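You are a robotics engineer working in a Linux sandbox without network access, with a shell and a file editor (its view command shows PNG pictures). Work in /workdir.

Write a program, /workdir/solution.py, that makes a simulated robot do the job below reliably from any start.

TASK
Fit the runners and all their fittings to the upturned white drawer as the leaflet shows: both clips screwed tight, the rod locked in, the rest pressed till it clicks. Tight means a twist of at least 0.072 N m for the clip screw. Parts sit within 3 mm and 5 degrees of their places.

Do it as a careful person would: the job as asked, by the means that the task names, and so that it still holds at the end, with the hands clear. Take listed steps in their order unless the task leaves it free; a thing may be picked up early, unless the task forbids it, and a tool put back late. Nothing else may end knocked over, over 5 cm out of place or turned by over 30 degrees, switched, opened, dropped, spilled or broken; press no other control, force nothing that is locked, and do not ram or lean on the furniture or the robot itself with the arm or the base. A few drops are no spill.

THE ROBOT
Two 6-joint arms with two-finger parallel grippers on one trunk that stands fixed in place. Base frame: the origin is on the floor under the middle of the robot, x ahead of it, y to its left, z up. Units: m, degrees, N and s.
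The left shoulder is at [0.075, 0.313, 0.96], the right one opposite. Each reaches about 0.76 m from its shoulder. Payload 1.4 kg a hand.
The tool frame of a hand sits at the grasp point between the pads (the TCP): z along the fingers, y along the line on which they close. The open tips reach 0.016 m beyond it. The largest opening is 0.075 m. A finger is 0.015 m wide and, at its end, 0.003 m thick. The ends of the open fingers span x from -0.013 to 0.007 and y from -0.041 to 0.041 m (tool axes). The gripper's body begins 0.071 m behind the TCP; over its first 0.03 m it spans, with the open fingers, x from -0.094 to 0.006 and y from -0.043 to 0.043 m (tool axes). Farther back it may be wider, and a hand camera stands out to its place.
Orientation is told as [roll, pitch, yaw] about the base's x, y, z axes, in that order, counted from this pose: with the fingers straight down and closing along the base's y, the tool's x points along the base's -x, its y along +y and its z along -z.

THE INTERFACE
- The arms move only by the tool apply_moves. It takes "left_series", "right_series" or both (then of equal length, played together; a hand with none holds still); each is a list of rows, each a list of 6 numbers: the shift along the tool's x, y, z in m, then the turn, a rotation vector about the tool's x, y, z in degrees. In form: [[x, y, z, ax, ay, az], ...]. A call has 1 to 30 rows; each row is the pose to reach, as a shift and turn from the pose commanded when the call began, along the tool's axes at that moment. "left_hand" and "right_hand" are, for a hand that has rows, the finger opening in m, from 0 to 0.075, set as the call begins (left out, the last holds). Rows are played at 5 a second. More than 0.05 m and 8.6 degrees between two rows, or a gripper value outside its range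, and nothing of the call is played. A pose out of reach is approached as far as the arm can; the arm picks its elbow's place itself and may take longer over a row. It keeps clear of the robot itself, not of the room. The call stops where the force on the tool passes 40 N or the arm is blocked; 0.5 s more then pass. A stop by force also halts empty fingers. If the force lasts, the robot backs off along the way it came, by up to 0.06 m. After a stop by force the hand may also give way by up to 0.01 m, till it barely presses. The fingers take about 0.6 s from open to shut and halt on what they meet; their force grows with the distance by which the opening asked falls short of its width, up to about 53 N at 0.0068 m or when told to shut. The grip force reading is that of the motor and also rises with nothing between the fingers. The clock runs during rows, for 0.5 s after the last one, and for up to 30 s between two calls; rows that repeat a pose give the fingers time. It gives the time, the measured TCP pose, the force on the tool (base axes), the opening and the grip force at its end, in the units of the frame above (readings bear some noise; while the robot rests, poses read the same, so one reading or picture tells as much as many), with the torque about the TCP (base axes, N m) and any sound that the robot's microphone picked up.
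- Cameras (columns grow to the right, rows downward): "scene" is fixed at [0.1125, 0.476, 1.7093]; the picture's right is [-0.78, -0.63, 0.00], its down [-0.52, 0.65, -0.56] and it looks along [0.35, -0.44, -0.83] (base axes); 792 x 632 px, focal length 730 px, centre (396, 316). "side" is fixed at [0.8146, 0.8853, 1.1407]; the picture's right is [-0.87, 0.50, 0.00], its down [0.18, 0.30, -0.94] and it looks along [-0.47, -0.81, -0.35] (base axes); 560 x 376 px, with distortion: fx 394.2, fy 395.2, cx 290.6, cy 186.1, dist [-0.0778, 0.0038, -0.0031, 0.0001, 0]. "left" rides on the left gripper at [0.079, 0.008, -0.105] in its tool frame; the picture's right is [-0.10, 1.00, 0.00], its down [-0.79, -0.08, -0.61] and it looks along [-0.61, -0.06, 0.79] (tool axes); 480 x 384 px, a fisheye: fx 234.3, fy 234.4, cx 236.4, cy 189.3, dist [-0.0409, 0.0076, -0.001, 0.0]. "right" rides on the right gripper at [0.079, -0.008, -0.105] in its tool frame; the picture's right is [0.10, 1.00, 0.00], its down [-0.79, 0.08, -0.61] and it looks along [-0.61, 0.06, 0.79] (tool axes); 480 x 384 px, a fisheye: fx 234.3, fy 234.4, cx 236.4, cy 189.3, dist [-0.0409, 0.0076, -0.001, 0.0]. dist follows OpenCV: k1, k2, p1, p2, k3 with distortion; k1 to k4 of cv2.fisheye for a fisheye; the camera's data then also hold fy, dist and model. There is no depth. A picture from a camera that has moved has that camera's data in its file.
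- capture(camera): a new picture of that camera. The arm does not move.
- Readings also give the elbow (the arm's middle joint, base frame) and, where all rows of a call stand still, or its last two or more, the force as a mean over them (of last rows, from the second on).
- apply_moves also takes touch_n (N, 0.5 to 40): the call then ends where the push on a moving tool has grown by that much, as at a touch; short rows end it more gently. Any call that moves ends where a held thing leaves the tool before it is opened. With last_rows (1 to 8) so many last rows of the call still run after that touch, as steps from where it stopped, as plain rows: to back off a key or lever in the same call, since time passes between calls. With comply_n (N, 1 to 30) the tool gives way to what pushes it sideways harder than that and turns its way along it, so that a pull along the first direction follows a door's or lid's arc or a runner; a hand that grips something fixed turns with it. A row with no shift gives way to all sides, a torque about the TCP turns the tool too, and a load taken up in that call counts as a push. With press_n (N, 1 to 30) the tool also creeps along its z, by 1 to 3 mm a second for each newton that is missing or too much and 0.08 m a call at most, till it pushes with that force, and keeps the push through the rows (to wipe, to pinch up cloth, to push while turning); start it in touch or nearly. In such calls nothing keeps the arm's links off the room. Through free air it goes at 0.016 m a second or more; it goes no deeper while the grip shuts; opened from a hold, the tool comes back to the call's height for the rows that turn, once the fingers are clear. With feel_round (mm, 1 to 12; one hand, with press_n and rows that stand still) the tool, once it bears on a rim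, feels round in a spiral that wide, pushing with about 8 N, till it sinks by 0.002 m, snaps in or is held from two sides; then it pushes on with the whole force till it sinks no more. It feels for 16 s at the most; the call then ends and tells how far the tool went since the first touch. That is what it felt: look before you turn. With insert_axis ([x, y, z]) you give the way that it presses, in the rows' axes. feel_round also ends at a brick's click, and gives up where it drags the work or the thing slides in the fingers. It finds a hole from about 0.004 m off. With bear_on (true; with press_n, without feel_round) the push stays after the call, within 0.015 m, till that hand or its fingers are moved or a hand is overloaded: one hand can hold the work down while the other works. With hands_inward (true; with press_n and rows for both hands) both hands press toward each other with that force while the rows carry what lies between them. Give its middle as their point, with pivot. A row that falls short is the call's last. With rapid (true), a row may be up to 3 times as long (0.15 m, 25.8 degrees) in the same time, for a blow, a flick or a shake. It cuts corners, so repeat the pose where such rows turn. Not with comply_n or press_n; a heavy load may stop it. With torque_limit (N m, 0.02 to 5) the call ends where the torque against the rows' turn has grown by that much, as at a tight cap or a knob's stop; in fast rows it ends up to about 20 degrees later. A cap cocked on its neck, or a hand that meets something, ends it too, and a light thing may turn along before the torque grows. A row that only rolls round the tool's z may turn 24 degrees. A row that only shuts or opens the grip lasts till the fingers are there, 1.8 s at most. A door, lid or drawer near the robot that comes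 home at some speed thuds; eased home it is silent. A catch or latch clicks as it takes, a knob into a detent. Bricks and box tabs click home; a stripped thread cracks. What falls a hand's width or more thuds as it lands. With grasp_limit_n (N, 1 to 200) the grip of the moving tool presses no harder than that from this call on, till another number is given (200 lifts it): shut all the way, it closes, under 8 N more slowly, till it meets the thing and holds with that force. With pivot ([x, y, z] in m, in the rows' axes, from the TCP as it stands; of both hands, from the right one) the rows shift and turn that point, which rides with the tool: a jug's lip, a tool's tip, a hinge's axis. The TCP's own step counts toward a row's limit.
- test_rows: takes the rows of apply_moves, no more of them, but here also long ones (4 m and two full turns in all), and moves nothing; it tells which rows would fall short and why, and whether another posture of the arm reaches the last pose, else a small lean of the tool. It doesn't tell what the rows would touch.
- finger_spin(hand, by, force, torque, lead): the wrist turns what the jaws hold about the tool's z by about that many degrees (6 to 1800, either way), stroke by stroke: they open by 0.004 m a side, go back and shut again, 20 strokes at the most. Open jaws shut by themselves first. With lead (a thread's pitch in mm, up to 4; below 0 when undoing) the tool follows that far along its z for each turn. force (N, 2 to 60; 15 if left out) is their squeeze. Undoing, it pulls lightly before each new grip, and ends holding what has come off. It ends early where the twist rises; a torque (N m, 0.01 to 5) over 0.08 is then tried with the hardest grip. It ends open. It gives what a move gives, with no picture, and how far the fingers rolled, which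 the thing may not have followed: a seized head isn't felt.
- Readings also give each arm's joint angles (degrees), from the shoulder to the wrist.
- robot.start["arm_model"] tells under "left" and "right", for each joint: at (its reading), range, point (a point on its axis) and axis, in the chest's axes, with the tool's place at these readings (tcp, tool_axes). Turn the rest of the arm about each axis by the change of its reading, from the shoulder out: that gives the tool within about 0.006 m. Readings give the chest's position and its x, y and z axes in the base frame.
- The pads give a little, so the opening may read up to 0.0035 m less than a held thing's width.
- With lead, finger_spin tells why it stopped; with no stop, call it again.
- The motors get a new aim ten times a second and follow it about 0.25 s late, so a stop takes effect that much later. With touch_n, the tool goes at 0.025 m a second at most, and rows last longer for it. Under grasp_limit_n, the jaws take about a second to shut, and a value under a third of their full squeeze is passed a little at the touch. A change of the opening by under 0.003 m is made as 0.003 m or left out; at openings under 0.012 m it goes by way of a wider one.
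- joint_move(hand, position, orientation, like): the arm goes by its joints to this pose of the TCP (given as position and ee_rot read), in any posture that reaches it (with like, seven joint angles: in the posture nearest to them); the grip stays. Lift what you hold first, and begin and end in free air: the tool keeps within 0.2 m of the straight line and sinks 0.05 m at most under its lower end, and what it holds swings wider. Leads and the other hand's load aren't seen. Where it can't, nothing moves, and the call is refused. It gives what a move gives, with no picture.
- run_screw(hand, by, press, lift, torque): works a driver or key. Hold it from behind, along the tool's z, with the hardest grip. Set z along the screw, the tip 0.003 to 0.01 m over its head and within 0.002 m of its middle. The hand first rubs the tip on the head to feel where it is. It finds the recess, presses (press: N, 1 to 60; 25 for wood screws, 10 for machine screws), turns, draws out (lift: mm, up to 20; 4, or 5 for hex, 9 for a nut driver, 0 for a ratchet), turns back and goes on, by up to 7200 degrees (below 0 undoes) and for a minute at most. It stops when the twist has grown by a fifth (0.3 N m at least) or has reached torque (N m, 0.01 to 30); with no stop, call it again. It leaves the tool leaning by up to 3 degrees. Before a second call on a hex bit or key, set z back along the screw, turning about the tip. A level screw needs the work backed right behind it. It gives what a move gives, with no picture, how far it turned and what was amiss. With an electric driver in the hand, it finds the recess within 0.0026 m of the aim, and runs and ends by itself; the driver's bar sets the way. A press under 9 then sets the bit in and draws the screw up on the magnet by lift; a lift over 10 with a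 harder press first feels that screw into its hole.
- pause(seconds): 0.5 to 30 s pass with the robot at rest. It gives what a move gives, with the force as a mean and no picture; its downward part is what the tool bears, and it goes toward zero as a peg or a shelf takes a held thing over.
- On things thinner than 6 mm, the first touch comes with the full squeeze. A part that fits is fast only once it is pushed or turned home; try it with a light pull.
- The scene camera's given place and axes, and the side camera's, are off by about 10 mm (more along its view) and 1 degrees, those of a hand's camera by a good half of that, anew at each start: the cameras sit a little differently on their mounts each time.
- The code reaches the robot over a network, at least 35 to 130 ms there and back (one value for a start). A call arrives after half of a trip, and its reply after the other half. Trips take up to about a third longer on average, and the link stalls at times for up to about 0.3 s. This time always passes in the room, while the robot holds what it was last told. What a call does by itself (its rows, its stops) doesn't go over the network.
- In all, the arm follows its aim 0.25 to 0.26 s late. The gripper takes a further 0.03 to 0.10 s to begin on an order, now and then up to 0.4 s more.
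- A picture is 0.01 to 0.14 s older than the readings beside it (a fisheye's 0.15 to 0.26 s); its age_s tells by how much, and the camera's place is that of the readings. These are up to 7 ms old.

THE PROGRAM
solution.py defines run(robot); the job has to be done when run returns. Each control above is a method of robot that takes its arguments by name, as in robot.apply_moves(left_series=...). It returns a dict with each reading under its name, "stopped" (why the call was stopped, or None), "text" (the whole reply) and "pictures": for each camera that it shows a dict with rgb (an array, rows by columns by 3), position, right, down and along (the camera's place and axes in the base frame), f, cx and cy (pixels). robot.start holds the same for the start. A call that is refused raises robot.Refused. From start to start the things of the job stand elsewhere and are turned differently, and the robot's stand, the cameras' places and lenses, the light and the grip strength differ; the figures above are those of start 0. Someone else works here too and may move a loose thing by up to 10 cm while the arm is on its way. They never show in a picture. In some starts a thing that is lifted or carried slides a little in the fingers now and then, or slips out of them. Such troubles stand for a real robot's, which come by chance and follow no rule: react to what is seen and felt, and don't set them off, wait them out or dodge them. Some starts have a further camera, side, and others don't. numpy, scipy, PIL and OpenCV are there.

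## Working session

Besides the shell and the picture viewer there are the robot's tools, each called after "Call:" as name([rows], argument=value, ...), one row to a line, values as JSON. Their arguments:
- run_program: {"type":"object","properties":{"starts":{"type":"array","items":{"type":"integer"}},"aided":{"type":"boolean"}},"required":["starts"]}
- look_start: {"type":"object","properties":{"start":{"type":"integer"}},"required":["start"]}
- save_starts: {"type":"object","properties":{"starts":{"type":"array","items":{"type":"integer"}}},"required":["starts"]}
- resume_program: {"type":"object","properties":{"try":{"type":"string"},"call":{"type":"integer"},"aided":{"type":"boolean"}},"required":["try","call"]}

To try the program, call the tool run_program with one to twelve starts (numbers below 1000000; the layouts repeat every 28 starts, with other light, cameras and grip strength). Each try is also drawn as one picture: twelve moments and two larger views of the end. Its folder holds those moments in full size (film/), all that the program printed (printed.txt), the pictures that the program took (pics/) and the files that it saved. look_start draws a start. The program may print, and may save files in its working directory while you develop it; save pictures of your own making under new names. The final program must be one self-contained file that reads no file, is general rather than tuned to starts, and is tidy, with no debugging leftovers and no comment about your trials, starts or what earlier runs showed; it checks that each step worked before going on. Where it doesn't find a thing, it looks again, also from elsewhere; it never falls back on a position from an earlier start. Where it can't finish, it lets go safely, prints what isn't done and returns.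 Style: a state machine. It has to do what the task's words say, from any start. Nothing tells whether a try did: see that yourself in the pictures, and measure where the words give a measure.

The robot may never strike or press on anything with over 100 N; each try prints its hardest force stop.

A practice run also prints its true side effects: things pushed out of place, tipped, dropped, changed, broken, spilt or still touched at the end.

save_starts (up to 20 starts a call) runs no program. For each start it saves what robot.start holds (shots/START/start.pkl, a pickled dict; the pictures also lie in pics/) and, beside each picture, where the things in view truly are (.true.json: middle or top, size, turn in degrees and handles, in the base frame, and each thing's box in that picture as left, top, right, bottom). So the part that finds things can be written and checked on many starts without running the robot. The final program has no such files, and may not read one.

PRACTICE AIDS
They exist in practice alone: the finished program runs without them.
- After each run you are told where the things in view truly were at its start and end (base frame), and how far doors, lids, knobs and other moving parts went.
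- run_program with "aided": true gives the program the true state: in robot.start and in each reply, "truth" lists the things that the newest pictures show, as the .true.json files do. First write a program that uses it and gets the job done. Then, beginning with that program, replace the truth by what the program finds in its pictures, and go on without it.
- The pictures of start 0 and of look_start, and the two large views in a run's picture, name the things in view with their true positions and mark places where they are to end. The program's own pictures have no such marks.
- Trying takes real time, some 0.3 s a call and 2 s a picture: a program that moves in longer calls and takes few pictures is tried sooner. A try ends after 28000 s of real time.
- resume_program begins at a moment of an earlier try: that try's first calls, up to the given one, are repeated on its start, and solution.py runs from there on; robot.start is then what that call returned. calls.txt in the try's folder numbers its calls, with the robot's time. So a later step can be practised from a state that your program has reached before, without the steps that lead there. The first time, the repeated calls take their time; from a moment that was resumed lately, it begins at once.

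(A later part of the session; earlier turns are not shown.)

```bash
cd /workdir && cat src/j_job.py
```

```text
# ---------------------------------------------------------------- the job

STEPS = (('clip',), ('screw',), ('lever', 'wheel'), ('runner',), ('damper', 'buffer'), ('bearing',), ('rod',), ('lock',))
SURVEY = ((-0.15, 0.38), (0.06, 0.44), (0.19, 0.33), (0.195, 0.13), (-0.185, 0.19))
WIDER_SURVEY = ((-0.06, 0.06), (0.06, 0.08), (-0.02, 0.2), (-0.08, 0.52), (0.13, 0.52), (0.24, 0.22), (0.22, 0.0), (-0.17, 0.03))
ENTRIES = {'clip': vec(5, 0, 0) * MM, 'runner': vec(4, -4, 0) * MM}
PUSHES = {'clip': (10,), 'runner': (14, 20, 25, 27), 'rod': (8,)}
MOST_TRIES, MOST_PECKS = 10, 12
TIGHT = 0.072


class Trouble(Exception):
    """A move didn't go as planned."""


def must(done):
    if not done:
        raise Trouble


def raised(T, height, way=EZ):
    return shifted(T, height * way)


class Job:
    """The state machine. Each state is a method that returns the next one, or None when there is no more to do."""

    def __init__(self, robot, scene, board):
        self.robot, self.scene, self.ground = robot, scene, ground_heights()
        self.arms = {hand: Arm(robot, hand, board) for hand in SIGN}
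        self.arm = self.arms['left']
        self.order = [p for i, kinds in enumerate(STEPS) for hand in ('left', 'right', 'right', 'left')[2 * (i % 2):][:2]
                      for kind in kinds for p in scene.parts if (p.kind.name, p.hand) == (kind, hand)]
        self.part = self.plan = self.held = self.target = None
        self.width, self.sure, self.pecked, self.barren = 0.0, False, False, []

    # ------------------------------------------------------------ moving and looking

    def space(self, without=None):
        return Space(self.ground, self.scene.landmarks(without) + self.scene.surroundings(without)[1:])

    def load(self):
        return None if self.held is None else self.part.body(self.held)

    def use(self, hand):
        if self.arm.hand != hand:
            self.go(self.arm.rest, WIDEST)
            self.arm = self.arms[hand]

    def go(self, goal, opening=None, space=None):
        arm, load = self.arm, self.load()
        arm.opening = arm.opening if opening is None else max(opening, arm.opening)
        points = None if load is None else apply(load.T, load.shape.points[::3])
        stops, fault = route(arm, space or self.space(), goal, points)
        note('go', len(stops), fault)
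        must(arm.glide(stops, opening))

    def hover(self, T, opening=None, lowest=0.012):
        """Goes to a free place above the tool pose T; gives the poses that lead down from there."""
        arm, load, way, space = self.arm, self.load(), approach(T), self.space()
        heights = lowest + np.arange(6) * 0.007
        p = T[:3, 3] + np.outer(heights, way)
        R = np.repeat(T[None, :3, :3], len(p), 0)
        q, room = arm.calibration.joints_many(R, p)
        levels = space.clearance(arm.hand, R, p, q, arm.width if opening is None else opening, TRAVEL + 1)
        if load is not None:
            levels = np.minimum(levels, space.levels(apply(load.T, load.shape.points[::3]) @ R[0].T + p[:, None], 0, TRAVEL + 1))
        height = heights[np.argmax(levels - 0.01 * np.arange(len(p)) + 9 * np.minimum(room - 0.3, 0))]
        self.go(arm.joints_for(raised(T, height, way)), opening, space)
        return np.r_[height, np.linspace(height, 0, 2 + int(height / 0.007))[:-1]]

    def look(self):
        part = self.part if self.part is not None and self.part.state != 'slot' else None
        expected = self.arm.pose()
        view = look(self.arm, self.scene, part, self.load())
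        note_view(self, view, expected)
        return view

    def look_at(self, point, distance, others=()):
        q = viewpoint(self.arm, self.space(), point, distance, [v.T[:3, 3] for v in others])
        if q is None:
            return []
        self.go(q, WIDEST)
        return [self.look()]

    def rise(self, height, opening=None):
        """Draws the hand straight up, shaking it so that it doesn't drag."""
        T = self.arm.pose()
        way = EZ if self.held is not None else approach(T)
        heights = np.r_[0.002, 0.005, np.linspace(0.009, height, 1 + int(height / 0.009))]
        poses = [raised(T, h, way) for h in heights]
        must(self.arm.settle(poses[-1], poses[:-1], 1, opening))

    def reach(self, T, by=(), close=0.0009):
        """Settles at T until the hand is that close to it; gives the distance that is left."""
        must(self.arm.settle(T, by))
        for _ in range(2):
            if norm(self.arm.miss(T) * vec(1, 1, 0.6)) > close:
                must(self.arm.settle(T))
        note('reach', self.arm.miss(T) * 1e3)
        return norm(self.arm.miss(T))

    def refit(self, view, T, prior):
        """The score, cover and pose with which the part in hand or at rest fits a view near the pose T."""
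        part, scene = self.part, self.scene
        body = part.body(T)
        fit = Fit([view], [body], scene.landmarks(part) + scene.surroundings(part), body.centre(), prior, None, (5, 3.5, 2.5, 1.5), 300)
        return fit.score * (fit.count > 8), fit.M @ T

    def shows(self, view, T):
        """Whether the part's colour shows where it would at the pose T; None if the view can't tell."""
        body = self.part.body(T)
        drawn, shown = Patch(view, self.scene, self.part, body.centre(), body.shape.radius).cover(body)
        note('cover', drawn, shown)
        return None if drawn < 40 else bool(shown > 0.4 * drawn)

    def lose(self, place):
        self.part.state, self.part.hint, self.held = 'lost', place, None
        return self.choose

    # ------------------------------------------------------------ finding the parts

    def survey(self):
        for hand in ('right', 'left'):
            self.use(hand)
            self.arm.find_mount(self.robot.start['pictures'][hand])
            must(self.arm.glide([self.arm.rest]))
            views = [self.look()] + self.tour(SURVEY)
            for part in self.scene.parts:
                if part.hand == hand:
                    drawn, shown = sum(Patch(v, self.scene, part, part.body().centre(), part.shape.radius).cover(part.body()) for v in views)
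                    part.state = 'lost' if shown < 0.25 * drawn else 'slot'
            note('missing', [p.name for p in self.scene.parts if p.state == 'lost'])
            self.identify(views, [p for p in self.scene.parts if p.hand == hand])
        return self.choose

    def tour(self, places):
        points = [vec(x, y * self.arm.side, 0) for x, y in places]
        space = self.space()
        return [v for point in points for v in self.look_at(point + (space.height(point) + 0.008) * EZ, 0.23)]

    def identify(self, views, parts):
        """Takes a closer look at whatever the views show that could be one of these parts, while any is lost."""
        spots = [(spot, k) for k, view in enumerate(views) for spot in spots_in(view, self.scene)]
        backing = [len({j for other, j in spots if other.family == spot.family and norm(other.place - spot.place) < 0.018})
                   for spot, _ in spots]
        spots = list(zip([spot for spot, _ in spots], backing))
        for _ in range(3 + 2 * sum(p.state == 'lost' for p in parts)):
            ranked = [(spot.unlike(p) - 2.0 * min(n, 3), spot) for spot, n in spots for p in parts if p.state == 'lost'
                      if all(norm(spot.place - place) > 0.012 for place in self.barren)]
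            unlike, spot = min(ranked, key=lambda r: r[0], default=(math.inf, None))
            if unlike > 5:
                return
            found = self.inspect(spot.place, [p for p in parts if p.state == 'lost' and spot.unlike(p) < 14])
            note('spot', spot.place * 1e3, round(unlike, 1), found and found.name)
            points = spot.place[None] if found is None else apply(found.T, found.shape.points)
            spots = [(s, n) for s, n in spots if s.family != spot.family or np.linalg.norm(points - s.place, axis=1).min() > 0.012]

    def inspect(self, place, parts, views=()):
        """Looks at a place from several sides until it is clear which of the parts lies there, and how; gives that part."""
        views, best = list(views), None
        for count in range(2, 5):
            while len(views) < count:
                more = self.look_at(place, 0.15, views)
                if not more:
                    break
                views += more
            if not views:
                return None
            space = self.space()
            sightings = sorted((Sighting(p, views, self.scene, space, place) for p in parts), key=lambda s: -s.score)
            best = sightings[0]
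            lead = min([best.lead] + [best.score - s.score for s in sightings[1:]])
            note('sighting', [(s.part.name, round(s.score, 2)) for s in sightings], round(lead, 2), best.T is not None and told_off(self, best.part, best.T))
            if best.score < 0.25 or best.score < 0.4 and count > 2 or best.score > 0.6 and lead > 0.05 or len(views) < count:
                break
            place = best.part.body(best.T).centre()
        if best.score < 0.45:
            return None
        best.part.T, best.part.state, best.part.hint = best.T, 'loose', None
        return best.part

    def find(self):
        part, hint = self.part, self.part.hint
        other = 'right' if part.hand == 'left' else 'left'
        part.tries += 1
        if hint is not None:
            self.use(part.hand if hint[1] * part.side > -0.15 else other)
            if not self.inspect(hint, [part]):
                self.identify(self.look_at(hint, 0.26), [part])
        for hand, places in ((part.hand, SURVEY), (part.hand, WIDER_SURVEY), (other, SURVEY + WIDER_SURVEY)):
            if part.state == 'lost':
                self.use(hand)
                views = self.tour(places)
                drawn, shown = sum(Patch(v, self.scene, part, part.slot[:3, 3], 2 * part.shape.radius).cover(part.body(part.slot)) for v in views)
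                if drawn > 100 and shown > 0.55 * drawn and not part.failed:
                    part.T, part.state = part.slot, 'slot'
                self.identify(views, [p for p in self.scene.parts if p.hand == part.hand])
        part.hint = None
        part.tries += 3 * (part.state == 'lost')
        return self.choose

    # ------------------------------------------------------------ taking and carrying

    def choose(self):
        self.part = part = next((p for p in self.order if p.state != 'home'), None)
        if part is None:
            return self.review
        note_part(self)
        if part.tries > MOST_TRIES:
            return None
        if part.state == 'lost':
            return self.find
        self.use(part.hand)
        return self.tighten if part.state == 'set' and part.kind.name == 'screw' else self.take

    def take(self):
        part, arm = self.part, self.arm
        part.tries += 1
        self.plan = Plan(arm, part, self.space(part))
        take = self.plan.take(part.failed)
        note_take(self, take)
        if take is None:
            return self.lose(part.body().centre())
        top = apply(part.T, part.hull)[:, 2].max() - apply(take.tool, TIP * EZ)[2]
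        heights = self.hover(take.tool, take.opening, min(max(top, 0.006), 0.022) + 0.007)
        view = self.look()
        if part.state == 'loose' or part.kind.name == 'rod':
            prior = stiffness((0.0015, 0.0015, 0.0012), (1.5, 1.5, 4)) if part.state == 'loose' else stiffness((0.01, 0.0004, 0.0004), 0.3)
        else:
            prior = stiffness(0.0004, 0.7)
        score, T = self.refit(view, part.T, prior)
        shown = self.shows(view, T)
        note('hover', round(score, 2), shown, off(T, part.T), told_off(self, part, T))
        if shown is False or score < (0.2 if shown else 0.3) or part.apart(T, part.T) > 0.006:
            return self.lose(part.body().centre())
        M, part.T = T @ inv(part.T), T
        tool, way = M @ take.tool, approach(take.tool)
        if self.reach(tool, [raised(tool, h, way) for h in heights]) > 0.003:
            part.failed.append(take.tool)
            self.rise(heights[0])
            return self.lose(part.body().centre()) if part.state == 'loose' else self.choose
        must(arm.hold(5, 0.0, grasp_limit_n=200))
        note('shut', arm.width, take.width, arm.squeeze)
        if arm.width < 0.003:
            part.failed.append(take.tool)
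            must(arm.hold(3, take.opening))
            self.rise(heights[0])
            return self.lose(part.body().centre())
        fitting = -0.0042 < arm.width - take.width < 0.001
        self.sure, self.width = part.state != 'loose' and fitting, max(arm.width + MM, take.width * fitting)
        seated, part.state, self.held = part.state == 'set', 'held', take.held
        view = self.look()
        self.held = self.squared(inv(view.tool) @ M @ take.lying, take.held)
        self.sure = self.see_held(view, 2.0 if take.skewed else 1.0, True) or self.sure
        part.failed += [] if self.sure else [take.tool]
        if seated:
            self.target, self.pecked = part.nearest(part.seat, view.tool @ self.held), False
            return self.press
        self.rise(0.012 + (0.012 if part.kind.name in ('screw', 'rod') else 0.004))
        return self.carry

    @staticmethod
    def squared(held, planned):
        """The part's pose in the hand once the pads have turned and pushed it to lie flat between them."""
        axis, middle = planned[1, :3], apply(inv(planned), GRIP_POINT)
        swing = np.cross(held[:3, :3] @ axis, EY)
        held = nudge(np.r_[0, 0, 0, unit(swing) * math.asin(min(norm(swing), 1))], apply(held, middle)) @ held
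        return shifted(held, -apply(held, middle)[1] * EY)

    def see_held(self, view, doubt=1.0, resting=False):
        """Corrects the part's pose in the hand from a view; tells whether the view showed it convincingly."""
        part, tool = self.part, view.tool
        fixed, R, pivot = self.scene.landmarks(part) + self.scene.surroundings(part), tool[:3, :3], apply(tool, GRIP_POINT)
        body = part.body(tool @ self.held)
        prior = stiffness(vec(0.7 * doubt, 0.25, 0.7 * doubt) * MM, (0.6, 1.5 * doubt, 0.6), R)
        prior[2, 2] += resting * (0.35 * doubt * MM) ** -2
        best = Fit([view], [body], fixed, pivot, prior, None, (4, 2.5, 1.5), 300)
        first = best.score
        if best.score < 0.5:
            prior = stiffness((0.003, 0.0003, 0.003), (0.8, 20, 0.8), R)
            for swing in (0, -15, 15, -35, 35):
                turned_by = nudge(np.r_[0, 0, 0, R[:, 1] * math.radians(swing)], pivot)
                for start in best_swings(view, [body.moved(turned_by)], fixed, 12, keep=1 + (swing == 0)):
                    shift = (apply(start, pivot) - pivot) @ R * vec(1, 0, 1) @ R.T
                    fit = Fit([view], [body], fixed, pivot, prior, shifted(turned_by, shift), (5, 3.5, 2.5, 1.5), 300)
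                    if fit.score > max(best.score, first + 0.12, 0.42) and fit.count > 15:
                        best = fit
        note('held', round(first, 2), round(best.score, 2), best.count, off(inv(tool) @ best.M @ body.T, self.held), told_off(self, part, best.M @ body.T))
        if best.score > 0.25 and best.count > 8:
            self.held = inv(tool) @ best.M @ body.T
        return best.score > 0.33 and best.count > 8

    def holding(self):
        must(self.arm.width > 0.003)

    def carry(self):
        self.holding()
        place = self.plan.leave(self.held, self.width, self.sure)
        note_leave(self, place)
        if place is None:
            self.target = raised(self.arm.pose() @ self.held, -0.01)
            return self.lay
        self.target = place[0]
        return self.insert if place[1] else self.lay

    def lay(self):
        """Lays the held part down, to take it anew."""
        part, arm, space = self.part, self.arm, self.space()
        tool = self.target @ inv(self.held)
        heights = self.hover(tool)
        self.holding()
        self.see_held(self.look())
        corners = apply(tool @ self.held, part.hull)
        tips = skin_at(tool[None, :3, :3], tool[None, :3, 3], self.width + 0.007)[0]
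        drop = min((corners[:, 2] - space.height(corners)).min(), (tips[:, 2] - space.height(tips)).min() - 0.0005)
        tool = raised(tool, -drop)
        must(arm.settle(tool, [raised(tool, h) for h in heights], 4))
        place = part.body(arm.pose() @ self.held).centre()
        self.release()
        note('laid', place * 1e3, told(self, part, place))
        self.lose(place)
        self.inspect(place, [part], [self.look()])
        return self.choose

    def release(self):
        arm, T, space = self.arm, self.arm.pose(), self.space(self.part)
        gaps = self.width + 2 * vec(6, 3.5, 1.7) * MM
        levels = space.clearance(arm.hand, *stack([raised(T, MM)] * 3), np.tile(arm.q, (3, 1)), np.minimum(gaps, WIDEST), 2)
        opening, self.held = gaps[np.argmax(levels + vec(0, 0.1, 0.2) * (levels == 0))], None
        self.part.state = 'lost'
        must(arm.hold(3, opening))
        self.rise(0.028)

    # ------------------------------------------------------------ fitting

    def at(self, height, aside=0.0):
        """The tool's pose for the held part this high over its seat."""
        return shifted(self.target, height * EZ + aside) @ inv(self.held)

    def offset(self):
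        """Where the held part's pegs are, from where they are to be."""
        return apply(self.arm.pose() @ self.held, self.part.pegs) - apply(self.target, self.part.pegs)

    def push(self, steps, aside=0.0, rest=1):
        """Pushes the held part straight down, shaking; each step is a height and a force."""
        arm, point = self.arm, apply(self.target, self.part.pegs) + aside
        path = [arm.pushing(self.at(height, aside), -force * EZ, point) for height, force in steps]
        return arm.play(arm.shaken(path, 1.2, 1.1) + path[-1:] * rest)

    def insert(self):
        """Dabs the pegs on their holes, looking after each miss, until they sink in."""
        part, arm, depth = self.part, self.arm, self.part.kind.depth
        entry = ENTRIES.get(part.kind.name, 0 * EZ) * vec(1, part.side, 1)
        heights = self.hover(self.at(depth + 0.0025, entry), lowest=0.006)
        self.holding()
        view = self.look()
        self.see_held(view)
        along = unit((apply(self.target, part.pegs) - view.T[:3, 3]) * vec(1, 1, 0) + 1e-6)
        holes = np.array([[x, y, 0] for x in np.arange(-4, 4.1, 0.25) for y in np.arange(-4, 4.1, 0.25)]) * MM
        belief = np.exp(-0.5 * ((holes @ along / 0.0012) ** 2 + (holes @ np.cross(EZ, along) / 0.0007) ** 2)) + 0.002
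        way, aside = [self.at(depth + 0.0025 + h, entry * min(h / 0.004, 1)) for h in heights], 0 * EZ
        for peck in range(MOST_PECKS):
            self.reach(self.at(depth + 0.0025, aside), way, 0.0011)
            if peck == 0 and len(heights) > 4:
                self.see_held(self.look())
            must(self.push([(depth + h * MM, f) for h, f in ((1, 0), (0, 0.5), (-1, 1.5), (-1, 2.5), (-2, 2.5))], aside))
            if depth - 0.003 < self.offset()[2] < depth - 0.001:
                must(self.push([(depth - 0.002, 4), (depth - 0.003, 4.5), (depth - 0.003, 4.5)], aside))
            self.holding()
            note('peck', aside * 1e3, off(arm.pose() @ self.held, self.target), told(self, part, self.target[:3, 3]))
            if self.offset()[2] < depth - 0.0024:
                self.pecked = True
                return self.press
            view = self.look()
            touching = abs(self.offset()[2] - depth) < 0.0024
            if touching:
                ray = unit(apply(view.tool, GRIP_POINT) - view.T[:3, 3])
                slide = (depth - self.offset()[2]) * ray * ray[2] / (ray[2] ** 2 + 0.15)
                self.held = inv(view.tool) @ shifted(view.tool @ self.held, 0.7 * slide)
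            self.see_held(view, 1.0)
            if touching:
                belief *= 1 - 0.8 * np.exp(-0.5 * ((holes - self.offset())[:, :2] ** 2).sum(1) / 0.00055 ** 2)
            aside = holes[cv2.GaussianBlur(belief.reshape(33, 33), (0, 0), 2).argmax()] * (peck > 0)
            way = []
        self.rise(0.02)
        self.sure = False
        return self.carry

    def press(self):
        """Pushes the part home in the grip, until it clicks."""
        part, arm, name = self.part, self.arm, self.part.kind.name
        arm.heard, force = [], 2.5
        if name == 'screw':
            must(self.push([(h, 2) for h in np.linspace(self.offset()[2], part.kind.stands, 6)] + [(part.kind.stands, 3)] * 2))
        for goal in PUSHES.get(name, (13, 18, 23, 27)) if name != 'screw' else ():
            height = np.clip(self.offset()[2], 0, part.kind.depth)
            done = self.push(zip(np.linspace(height, 0.5 * MM, 5), np.linspace(force, goal, 5)), rest=2)
            force = goal if done else 0.0
            note('push', goal, off(arm.pose() @ self.held, self.target), arm.force, arm.heard, told(self, part, self.target[:3, 3]))
            if self.clicked() or not done:
                break
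        height = self.offset()[2]
        if force > 3:
            self.push([(max(height, 0), f) for f in np.linspace(force, 4 if name == 'runner' else 1.5, 5)[1:]])
        self.holding()
        self.release()
        return self.check

    def clicked(self):
        sounds = [s for s in self.arm.heard if s in ('snap', 'click', 'pop')]
        return bool(sounds) and sounds[-1] != 'pop'

    def check(self):
        """Looks whether the part that was let go sits in its place."""
        part, name = self.part, self.part.kind.name
        expected = raised(self.target, part.kind.stands)
        view = self.look()
        score, T = self.refit(view, expected, stiffness((0.0007, 0.0007, 0.0015), 1.5))
        note('check', round(score, 2), off(T, expected), self.arm.heard, told(self, part, self.target[:3, 3]))
        if self.clicked():
            part.T, part.state = self.target, 'home'
        elif score < 0.25 or part.apart(T, expected) > 0.0035:
            return self.lose(part.body(expected).centre())
        elif name in ('clip', 'rod') or not self.pecked:
            part.T, part.state = self.target, 'home'
        else:
            part.T, part.state = raised(expected, MM * (name != 'screw')), 'set'
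        return self.choose

    def strokes(self, space):
        """Tool poses at the screw's head, from the start to the end of the longest turn that the hand can make."""
        arm, best = self.arm, []
        for lean in (12, 6, 18, 0):
            R = np.array([turn(EZ, yaw) @ turn(EY, -lean) @ DOWN for yaw in range(220, -221, -10)])
            p = self.part.seat[:3, 3] + 0.0012 * EZ + math.sin(math.radians(lean)) * 0.003 * EZ - R @ vec(0.002 + lean / 12e3, 0, TIP)
            q, room = arm.calibration.joints_many(R, p)
            free = (room > 3) & (space.clearance(arm.hand, R, p + 0.001 * EZ, q, 0.016, 2) > 1)
            runs = [run[free[run]] for run in np.split(np.arange(len(R)), np.flatnonzero(~free))]
            run = max(runs, key=len)
            run = run[max(len(run) - 21, 0) // 2:][:21]
            if len(run) > len(best) + 2:
                best = [pose(R[i], p[i]) for i in run]
        return best

    def tighten(self):
        """Turns the screw in by its head, stroke by stroke, until it twice resists with more than the twist asked."""
        part, arm = self.part, self.arm
        part.tries += 1
        head, poses = part.seat[:3, 3], self.strokes(self.space(part))
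        note('strokes', len(poses), poses and between(poses[0][:3, 2], -EZ))
        must(len(poses) > 3)
        heights = self.hover(poses[0], 0.018, 0.014)
        self.look()
        squeeze, twists, firm, turned_by = 20, [], 0, 0
        way = [raised(poses[0], h) for h in heights]
        for stroke in range(4200 // (10 * len(poses))):
            self.reach(poses[0], way, 0.0013)
            if stroke % 6 == 0:
                self.look()
                self.reach(poses[0], (), 0.0013)
            must(arm.hold(5, 0.0, grasp_limit_n=squeeze))
            if 0.006 < arm.width < 0.0105:
                path = [arm.pushing(T, -1.0 * EZ, head) for T in poses]
                must(arm.play(path + path[-1:], rapid=True))
                twist = arm.reply[arm.hand + '_moment'][2]
                excess = twist - np.median(twists[:7]) if len(twists) > 2 else 0.0
                twists.append(twist)
                turned_by += 10 * len(poses) - 10
                firm += excess > TIGHT + 0.025
                if turned_by > 1800 and 0.035 < excess <= TIGHT + 0.025 or turned_by > 2800:
                    squeeze = min(squeeze + 6, 45)
                note('stroke', turned_by, twist, round(excess, 2), arm.width, arm.squeeze, arm.miss(poses[-1]) * 1e3, told(self, part, head))
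            else:
                note('no grip', arm.width)
                self.look()
            must(arm.hold(2, 0.018))
            if firm == 2:
                break
            back = [arm.joints_for(raised(T, 0.009 if turned_by < 1200 else 0.006)) for T in poses[::-2] + poses[:1]]
            must(arm.play(back[:1] + back, rapid=True))
            way = [raised(poses[0], h) for h in (0.006, 0.003)]
        self.rise(0.025)
        if firm == 2:
            part.T, part.state = part.seat, 'home'
            return self.choose
        self.target, self.pecked = part.seat, True
        return self.check

    # ------------------------------------------------------------ ending

    def review(self):
        return None

    def recover(self):
        """Gets clear after a move was stopped, and goes on with the part if it is still in the hand."""
        part, arm = self.part, self.arm
        if part is not None:
            part.tries += 1
        place = apply(arm.pose(), GRIP_POINT)
        arm.hold(3)
        if self.held is not None and arm.width > 0.003:
            self.rise(0.025)
            return self.carry if part.tries <= MOST_TRIES else self.lay
        if self.held is not None or part is not None and part.state == 'lost':
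            self.lose(place * vec(1, 1, 0) + (self.space().height(place) + 0.006) * EZ)
        self.rise(0.03, min(arm.width + 0.008, WIDEST))
        return self.survey if part is None else self.choose

    def leave(self):
        self.go(self.arm.rest, None if self.held is not None else WIDEST)


def run(robot):
    scene = Scene()
    board = find_board(robot.start['pictures'], scene)
    if board is None:
        print('Nothing is done: the board with the drawer was not found.')
        return
    job = Job(robot, scene, board)
    state, troubles = job.survey, 0
    while state is not None and troubles < 40:
        try:
            state = state()
        except (Trouble, robot.Refused):
            state, troubles = job.recover, troubles + 1
    job.leave()
    left = [part.name for part in job.order if part.state != 'home']
    print('Not fitted: ' + ', '.join(left) if left else 'All parts are fitted.')
```

```bash
cd /workdir && cat src/a_base.py src/e_arm.py
```

```text
import math
import re

import cv2
import numpy as np
from scipy.spatial import ConvexHull
from scipy.spatial.transform import Rotation

MM = 1e-3
EX, EY, EZ = np.eye(3)
DOWN = np.diag([-1.0, 1.0, -1.0])


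# ---------------------------------------------------------------- rigid motions

def vec(*values):
    return np.array(values, float)


def unit(v):
    return v / max(np.linalg.norm(v), 1e-12)


def norm(v):
    return float(np.linalg.norm(v))


def exp3(w):
    return cv2.Rodrigues(np.asarray(w, float))[0]


def log3(R):
    return Rotation.from_matrix(R).as_rotvec()


def turn(axis, degrees):
    return exp3(unit(np.asarray(axis, float)) * math.radians(degrees))


def angle(R):
    return math.degrees(math.acos(min(1.0, max(-1.0, (R[0, 0] + R[1, 1] + R[2, 2] - 1) / 2))))


def between(a, b):
    return math.degrees(math.acos(min(1.0, max(-1.0, float(unit(a) @ unit(b))))))


def pose(R=None, p=(0, 0, 0)):
    T = np.eye(4)
    if R is not None:
        T[:3, :3] = R
    T[:3, 3] = p
    return T


def inv(T):
    return pose(T[:3, :3].T, -T[:3, :3].T @ T[:3, 3])


def apply(T, points):
    return np.asarray(points) @ T[:3, :3].T + T[:3, 3]


def shifted(T, d):
    return pose(T[:3, :3], T[:3, 3] + d)


def blend(A, B, s):
    R = A[:3, :3] @ exp3(s * log3(A[:3, :3].T @ B[:3, :3]))
    return pose(R, A[:3, 3] + s * (B[:3, 3] - A[:3, 3]))


def gap(A, B):
    return norm(A[:3, 3] - B[:3, 3]), angle(A[:3, :3].T @ B[:3, :3])


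def from_rpy(rpy):
    return Rotation.from_euler('xyz', rpy, degrees=True).as_matrix() @ DOWN


# ---------------------------------------------------------------- arm kinematics

UPPER, FORE, LINK, FORE_BEND = 0.264, 0.25226, 0.074, math.radians(13.76)
WRIST = vec(-0.044, 0, -0.1663)
LOW = np.radians([-140, -88, 2, -88, -88, -118])
HIGH = np.radians([140, 118, 175, 88, 88, 118])
LEAST_BEND = 13
SIGN = {'left': 1, 'right': -1}


def rot_x(a):
    c, s = math.cos(a), math.sin(a)
    return np.array([[1, 0, 0], [0, c, -s], [0, s, c]])


def rot_y(a):
    c, s = math.cos(a), math.sin(a)
    return np.array([[c, 0, s], [0, 1, 0], [-s, 0, c]])


def rot_z(a):
    c, s = math.cos(a), math.sin(a)
    return np.array([[c, -s, 0], [s, c, 0], [0, 0, 1]])


def shoulder(hand):
    return vec(0.06, 0.3 * SIGN[hand], 0.96)


def chain(hand, q):
    """The tool's pose, and a point on each joint's axis with that axis."""
    Z = rot_z(q[0])
    along = lambda a: Z @ vec(math.sin(a), 0, math.cos(a))
    p1 = shoulder(hand) + 0.02 * Z[:, 0]
    p2 = p1 + UPPER * along(q[1])
    p3 = p2 + FORE * along(q[1] + q[2] - FORE_BEND)
    p4 = p3 + LINK * along(q[1] + q[2] + q[3])
    R4 = Z @ rot_y(q[1] + q[2] + q[3])
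    R = R4 @ rot_x(q[4]) @ rot_z(q[5])
    points = np.array([shoulder(hand), p1, p2, p3, p4, p4])
    axes = np.array([EZ, Z[:, 1], Z[:, 1], Z[:, 1], R4[:, 0], R[:, 2]])
    return pose(R, p4 - R @ WRIST), points, axes


def forward(hand, q):
    return chain(hand, q)[0]


def forward_many(hand, q):
    a = np.cumsum(q[:, 1:4], 1) - [0, FORE_BEND, 0]
    out, up = 0.02 + np.sin(a) @ [UPPER, FORE, LINK], np.cos(a) @ [UPPER, FORE, LINK]
    R = (Rotation.from_euler('ZYX', np.c_[q[:, 0], a[:, 2], q[:, 4]]) * Rotation.from_rotvec(q[:, 5:] * EZ)).as_matrix()
    return R, shoulder(hand) + np.c_[out * np.cos(q[:, 0]), out * np.sin(q[:, 0]), up] - R @ WRIST


def levers(q):
    """How far the hand's weight hangs out from each joint."""
    a = np.cumsum(q[:, 1:4], 1) - [0, FORE_BEND, 0]
    c, s = np.cos(q[:, 4]), np.sin(q[:, 4])
    x, y = 0.014 * np.cos(q[:, 5]), 0.014 * np.sin(q[:, 5])
    out = np.sin(a) * [UPPER, FORE, LINK]
    out[:, 2] += np.cos(a[:, 2]) * x + np.sin(a[:, 2]) * (y * s + 0.0663 * c)
    return np.c_[0 * x, np.cumsum(out[:, ::-1], 1)[:, ::-1], (0.0663 * s - y * c) * np.cos(a[:, 2]), 0 * x]


def balls_at(hand, R, p, q):
    """Centres of the balls that cover the camera, the hand's motor (two) and the wrist (three)."""
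    on_hand = np.array([[87, 8.5 * SIGN[hand], -115], [-44, 0, -110], [-44, 0, -140]]) * MM @ R.transpose(0, 2, 1) + p[:, None]
    wrist = p + R @ WRIST
    across = np.cos(q[:, 5:]) * R[:, :, 0] - np.sin(q[:, 5:]) * R[:, :, 1]
    knuckle = wrist - LINK * (np.sin(q[:, 4:5]) * np.cross(R[:, :, 2], across) + np.cos(q[:, 4:5]) * R[:, :, 2])
    return np.concatenate([on_hand, np.stack([wrist, wrist - 0.06 * across, knuckle], 1)], 1)


def trunk_room(hand, q):
    """How far the arm stays outside the zone that the robot keeps free round its own trunk."""
    R, p = forward_many(hand, q)
    corners = np.array([[x, side * y, z] for x, y, z in ((0, 38, 0), (-85, 35, -75), (0, 50, -70)) for side in (1, -1)]) * MM
    P = np.concatenate([balls_at(hand, R, p, q), corners @ R.transpose(0, 2, 1) + p[:, None]], 1)
    bar = np.stack([P[..., 0] - 0.157, np.abs(P[..., 1]) - 0.43, np.abs(P[..., 2] - 0.824) - 0.031], -1)
    bar = np.linalg.norm(np.maximum(bar, 0), axis=-1) + np.minimum(bar.max(-1), 0)
    column = np.hypot(np.hypot(P[..., 0] - 0.06, np.abs(P[..., 1]) - 0.3), np.maximum(0.85 - P[..., 2], 0)) - 0.055
    return (np.minimum(bar, column) - vec(21, 37, 30, 34, 50, 55, 20, 20, 33, 33, 22, 22) * MM).min(1)


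def room_of(hand, q):
    """Degrees to the nearest joint limit, to the stretched elbow or, roughly, to the trunk."""
    room = np.minimum(np.degrees(np.minimum(q - LOW, HIGH - q).min(1)), (np.degrees(q[:, 2] - FORE_BEND) - LEAST_BEND) / 2)
    near = np.flatnonzero((room > -3) & (q[:, 2] > 1.5))
    if len(near):
        room[near] = np.minimum(room[near], trunk_room(hand, q[near]) / (2.5 * MM))
    return room


def jacobian(hand, q):
    T, points, axes = chain(hand, q)
    return np.vstack([np.cross(axes, T[:3, 3] - points).T, axes.T])


def solve_many(hand, R, p):
    """Elbow-up joint angles for many tool poses; one that is out of reach gets a stretched elbow."""
    w = p + R @ WRIST - shoulder(hand)
    q0 = np.arctan2(w[:, 1], w[:, 0])
    c, s = np.cos(q0)[:, None], np.sin(q0)[:, None]
    radial, side = c * R[:, 0] + s * R[:, 1], c * R[:, 1] - s * R[:, 0]
    q4 = -np.arcsin(np.clip(side[:, 2], -1, 1))
    q5 = np.arctan2(side[:, 0], side[:, 1])
    total = np.arctan2(radial[:, 2], R[:, 2, 2]) % (2 * math.pi)
    r = np.hypot(w[:, 0], w[:, 1]) - 0.02 - LINK * np.sin(total)
    z = w[:, 2] - LINK * np.cos(total)
    bend = np.arccos(np.clip((r * r + z * z - UPPER ** 2 - FORE ** 2) / (2 * UPPER * FORE), -1, 1))
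    q1 = np.arctan2(r, z) - np.arctan2(FORE * np.sin(bend), UPPER + FORE * np.cos(bend))
    return np.stack([q0, q1, bend + FORE_BEND, total - q1 - bend - FORE_BEND, q4, q5], 1)


def solve(hand, T):
    return solve_many(hand, T[None, :3, :3], T[None, :3, 3])[0]


def read_pose(hand, reply):
    return pose(from_rpy(reply[hand + '_ee_rot']), reply[hand + '_position'])


def rows_of(start, poses):
    back = inv(start)
    steps = [back @ T for T in poses]
    return [[float(v) for v in np.r_[S[:3, 3], np.degrees(log3(S[:3, :3]))]] for S in steps]


# ---------------------------------------------------------------- one arm

PLAY = np.radians([0.35, 1.2, 0.9, 0.7, 0.55, 0.6])
SPRING = vec(80, 80, 80, 10, 10, 10)
SHAKE = PLAY * vec(1, -1, 1, -1, 1, 1)
FLOOR = LOW + vec(0.02, 0.02, 0.33, 0.02, 0.02, 0.02)


class Calibration:
    """Learns the true tool pose, in the board frame, for the joint angles that are read.

    The state holds the base's pose, joint offsets, the tool's offset, backlash, sag and a local remainder.
    """

    SPREAD = np.r_[[0.025, 0.025, 0.012], np.radians([1, 1, 2]), np.radians([0.6, 1.0, 1.0, 3.5, 2.0, 1.5]), [0.003, 0.003, 0.005],
                   np.radians([1.0] * 3), np.radians([0.08] * 6), np.radians([0, 1.5, 1.5, 4.0, 2.0, 0])]
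    USUAL = np.r_[np.zeros(14), 0.004, np.zeros(3), np.radians([0.22, 0.08, 0.03, 0.08, 0.13, 0.08, 0, 2.0, -1.0, 5.0, 2.5, 0])]
    LOCAL = np.r_[[0.0006] * 3, np.radians([0.12] * 3)]

    def __init__(self, hand, board):
        self.hand, self.start, self.pivot = hand, inv(board), vec(0, 0.2 * SIGN[hand], 0.1)
        self.x = np.r_[self.USUAL, np.zeros(6)]
        self.P = np.diag(np.r_[self.SPREAD, self.LOCAL] ** 2)
        self.last, self.base = None, self.start

    def _kept(self, q):
        return 0.0 if self.last is None else math.exp(-norm(q - self.last) / 0.5)

    def _bent(self, q, lag=0.0):
        return q + self.x[6:12] + self.x[18:24] * np.tanh(lag / PLAY) + self.x[24:30] * levers(q)

    def _features(self, q, lag):
        T, none = self.true(q, lag), np.zeros((3, 3))
        J, R = np.kron(np.eye(2), self.base[:3, :3]) @ jacobian(self.hand, self._bent(q[None], lag)[0]), T[:3, :3]
        lever = np.cross(np.eye(3), T[:3, 3] - self.pivot).T
        return np.hstack([np.r_[np.eye(3), none], np.r_[lever, np.eye(3)], J, np.r_[R, none], np.r_[none, R],
                          J * np.tanh(lag / PLAY), J * levers(q[None])])

    def doubt(self, q):
        F = self._features(q, 0.0)
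        return F @ self.P[:-6, :-6] @ F.T + np.diag(self.LOCAL ** 2)

    def true_many(self, q, lag=0.0):
        R, p = forward_many(self.hand, self._bent(q, lag))
        return self.base[:3, :3] @ R @ exp3(self.x[15:18]), apply(self.base, p + R @ self.x[12:15])

    def true(self, q, lag=0.0):
        (R,), (p,) = self.true_many(q[None], lag)
        return nudge(self._kept(q) * self.x[-6:], p) @ pose(R, p)

    def joints_many(self, R, p):
        """Joint angles, and their room, at which the tool truly has these many poses."""
        back = inv(self.base)
        R = back[:3, :3] @ R @ exp3(-self.x[15:18])
        q = bent = solve_many(self.hand, R, apply(back, p) - R @ self.x[12:15])
        for _ in range(3):
            q = q + bent - self._bent(q)
        return q, np.where(bent[:, 2] > FORE_BEND + 0.05, room_of(self.hand, q), -10)

    def joints(self, T):
        q = self.joints_many(T[None, :3, :3], T[None, :3, 3])[0][0]
        T = nudge(-self._kept(q) * self.x[-6:], T[:3, 3]) @ T
        return self.joints_many(T[None, :3, :3], T[None, :3, 3])[0][0]

    def learn(self, q, lag, T, before, after):
        """Takes in a tool pose T that was fitted under the covariance before and came out with the covariance after."""
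        kept, expected = self._kept(q), self.true(q, lag)
        fade = np.r_[np.ones(len(self.x) - 6), [kept] * 6]
        self.x, self.P, self.last = self.x * fade, self.P * np.outer(fade, fade), q
        self.P[-6:, -6:] += np.diag(self.LOCAL ** 2 * (1.03 - kept ** 2))
        H, miss = np.c_[self._features(q, lag), np.eye(6)], offset_of(T @ inv(expected), expected[:3, 3])
        if miss @ np.linalg.solve(before, miss) > 20:
            self.P[:2, :2] += 0.5 * np.outer(miss[:2], miss[:2])
            self.P[-6:, -6:] += 0.25 * np.outer(miss, miss)
        news = np.linalg.inv(after) - np.linalg.inv(before)
        gain = self.P @ H.T @ np.linalg.inv(np.eye(6) + news @ H @ self.P @ H.T)
        self.x, self.P = self.x + gain @ np.linalg.solve(after, miss), self.P - gain @ news @ H @ self.P
        self.base = nudge(self.x[:6], self.pivot) @ self.start


class Arm:
    """Moves one hand. Its joints are soft springs with friction, so fine moves shake them loose."""

    def __init__(self, robot, hand, board):
        self.robot, self.hand, self.side = robot, hand, SIGN[hand]
        self.gripper, self.calibration = Gripper(hand), Calibration(hand, board)
        self.mount = self.gripper.camera
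        self.opening, self.heard, self.bias = WIDEST, [], np.zeros(6)
        self.rest = solve(hand, pose(DOWN, (0.27, 0.42 * self.side, 0.97)))
        self.take(robot.start)
        self.command = self.read

    def take(self, reply):
        self.reply, self.read = reply, read_pose(self.hand, reply)
        self.q = solve(self.hand, self.read)
        self.listen(reply)
        self.width, self.squeeze = reply[self.hand + '_grip_width'], reply[self.hand + '_grasp_force']
        self.force = np.array(reply.get(self.hand + '_mean force', reply[self.hand + '_ft_force']))

    def listen(self, reply):
        self.heard += re.findall('snap|click|pop|crack|thud', str(reply.get('heard', '')))

    def lag(self):
        return np.clip(self.q - solve(self.hand, self.command), -2 * PLAY, 2 * PLAY)

    def pose(self):
        return self.calibration.true(self.q, self.lag())

    def joints_for(self, T):
        return self.calibration.joints(T)

    def play(self, path, opening=None, **options):
        """Commands these joint angles in turn, one a row; tells whether all were played."""
        poses = []
        for q in path:
            T, before = forward(self.hand, np.clip(q, FLOOR, HIGH - 0.02)), poses[-1] if poses else self.command
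            shift, swing = gap(before, T)
            n = int(max(shift / 0.048, swing / 8.3) / (3 if options.get('rapid') else 1)) + 1
            poses += [blend(before, T, (i + 1) / n) for i in range(n)]
        if opening is not None:
            self.opening = options[self.hand + '_hand'] = float(np.clip(opening, 0, WIDEST))
        for first in range(0, len(poses), 30):
            rows = poses[first:first + 30]
            self.take(self.robot.apply_moves(**{self.hand + '_series': rows_of(self.command, rows)}, **options))
            self.command = self.read if self.reply['stopped'] else rows[-1]
            if self.reply['stopped']:
                return False
            short = [str(v).split('(')[0] for k, v in self.reply.items() if 'out of reach' in k]
            if short and str(len(rows)) in short[0].replace(',', ' ').split():
                self.catch_up()
                return False
        return True

    def catch_up(self):
        """Finds the commanded pose again after a row fell short: shaken, the arm comes to rest on it."""
        rows = [forward(self.hand, q) for q in self.shaken([self.q] * 6) + [self.q]]
        self.take(self.robot.apply_moves(**{self.hand + '_series': rows_of(self.read, rows)}))
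        self.command = self.read

    def hold(self, rows=1, opening=None, **options):
        return self.play([solve(self.hand, self.command)] * rows, opening, **options)

    def glide(self, goals, opening=None, rest=2):
        """Goes through these joint angles, straight in joint space."""
        path, q = [], solve(self.hand, self.command)
        for goal in goals:
            middle = [forward(self.hand, q + (goal - q) * s) for s in (0, 0.5, 1)]
            shift, swing = np.add(gap(*middle[:2]), gap(*middle[1:]))
            n = int(max(shift / 0.04, swing / 7.5, np.abs(goal - q).max() / 0.2)) + 1
            path += [q + (goal - q) * (i + 1) / n for i in range(n)]
            q = goal
        return self.play(path + [q] * rest, opening)

    @staticmethod
    def shaken(centres, first=1.5, last=0.7):
        """Rows that swing every joint about these centres by about its friction's play."""
        sizes = np.linspace(first, last, len(centres))
        return [q + (-1) ** i * size * SHAKE for i, (q, size) in enumerate(zip(centres, sizes)) for _ in (0, 1)]

    def settle(self, T, by=(), swings=6, opening=None):
        """Comes to rest at the true pose T in free air, by way of some poses, with no friction left in the joints."""
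        q = self.joints_for(T) - self.bias
        way = self.shaken([self.joints_for(P) - self.bias for P in by], 1.25, 1.15)
        done = self.play(way + self.shaken([q] * swings, 1.3 if way else 1.5) + [q], opening)
        if done and swings > 3:
            self.bias = np.clip(self.bias + 0.4 * (self.q - q - self.bias), -0.5 * PLAY, 0.5 * PLAY)
        return done

    def miss(self, T):
        return self.pose()[:3, 3] - T[:3, 3]

    def pushing(self, T, force, point):
        """The command that makes the tool, held at T, push with this force through this point."""
        q = self.joints_for(T)
        return q - self.bias + jacobian(self.hand, q).T @ np.r_[force, np.cross(point - T[:3, 3], force)] / SPRING

    def view(self):
        reply = self.robot.capture(camera=self.hand)
        self.listen(reply)
        view = View(reply['pictures'][self.hand])
        view.T = self.pose() @ self.mount
        view.own = self.gripper.bodies(self.width, inv(self.mount))
        return view

    def find_mount(self, picture):
        """Takes the camera's true place on the gripper from the outlines of the fingers."""
        view = View(picture)
        view.T = self.gripper.camera
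        bodies = self.gripper.bodies(self.width)
        fits = [Fit([view], bodies, [], view.T[:3, 3], stiffness(0.003, 0.5), start, (10, 8, 6, 4, 2, 1.5))
                for start in best_swings(view, bodies, [], 16, keep=3)]
        self.mount = inv(max(fits, key=lambda fit: fit.score).M) @ view.T
```

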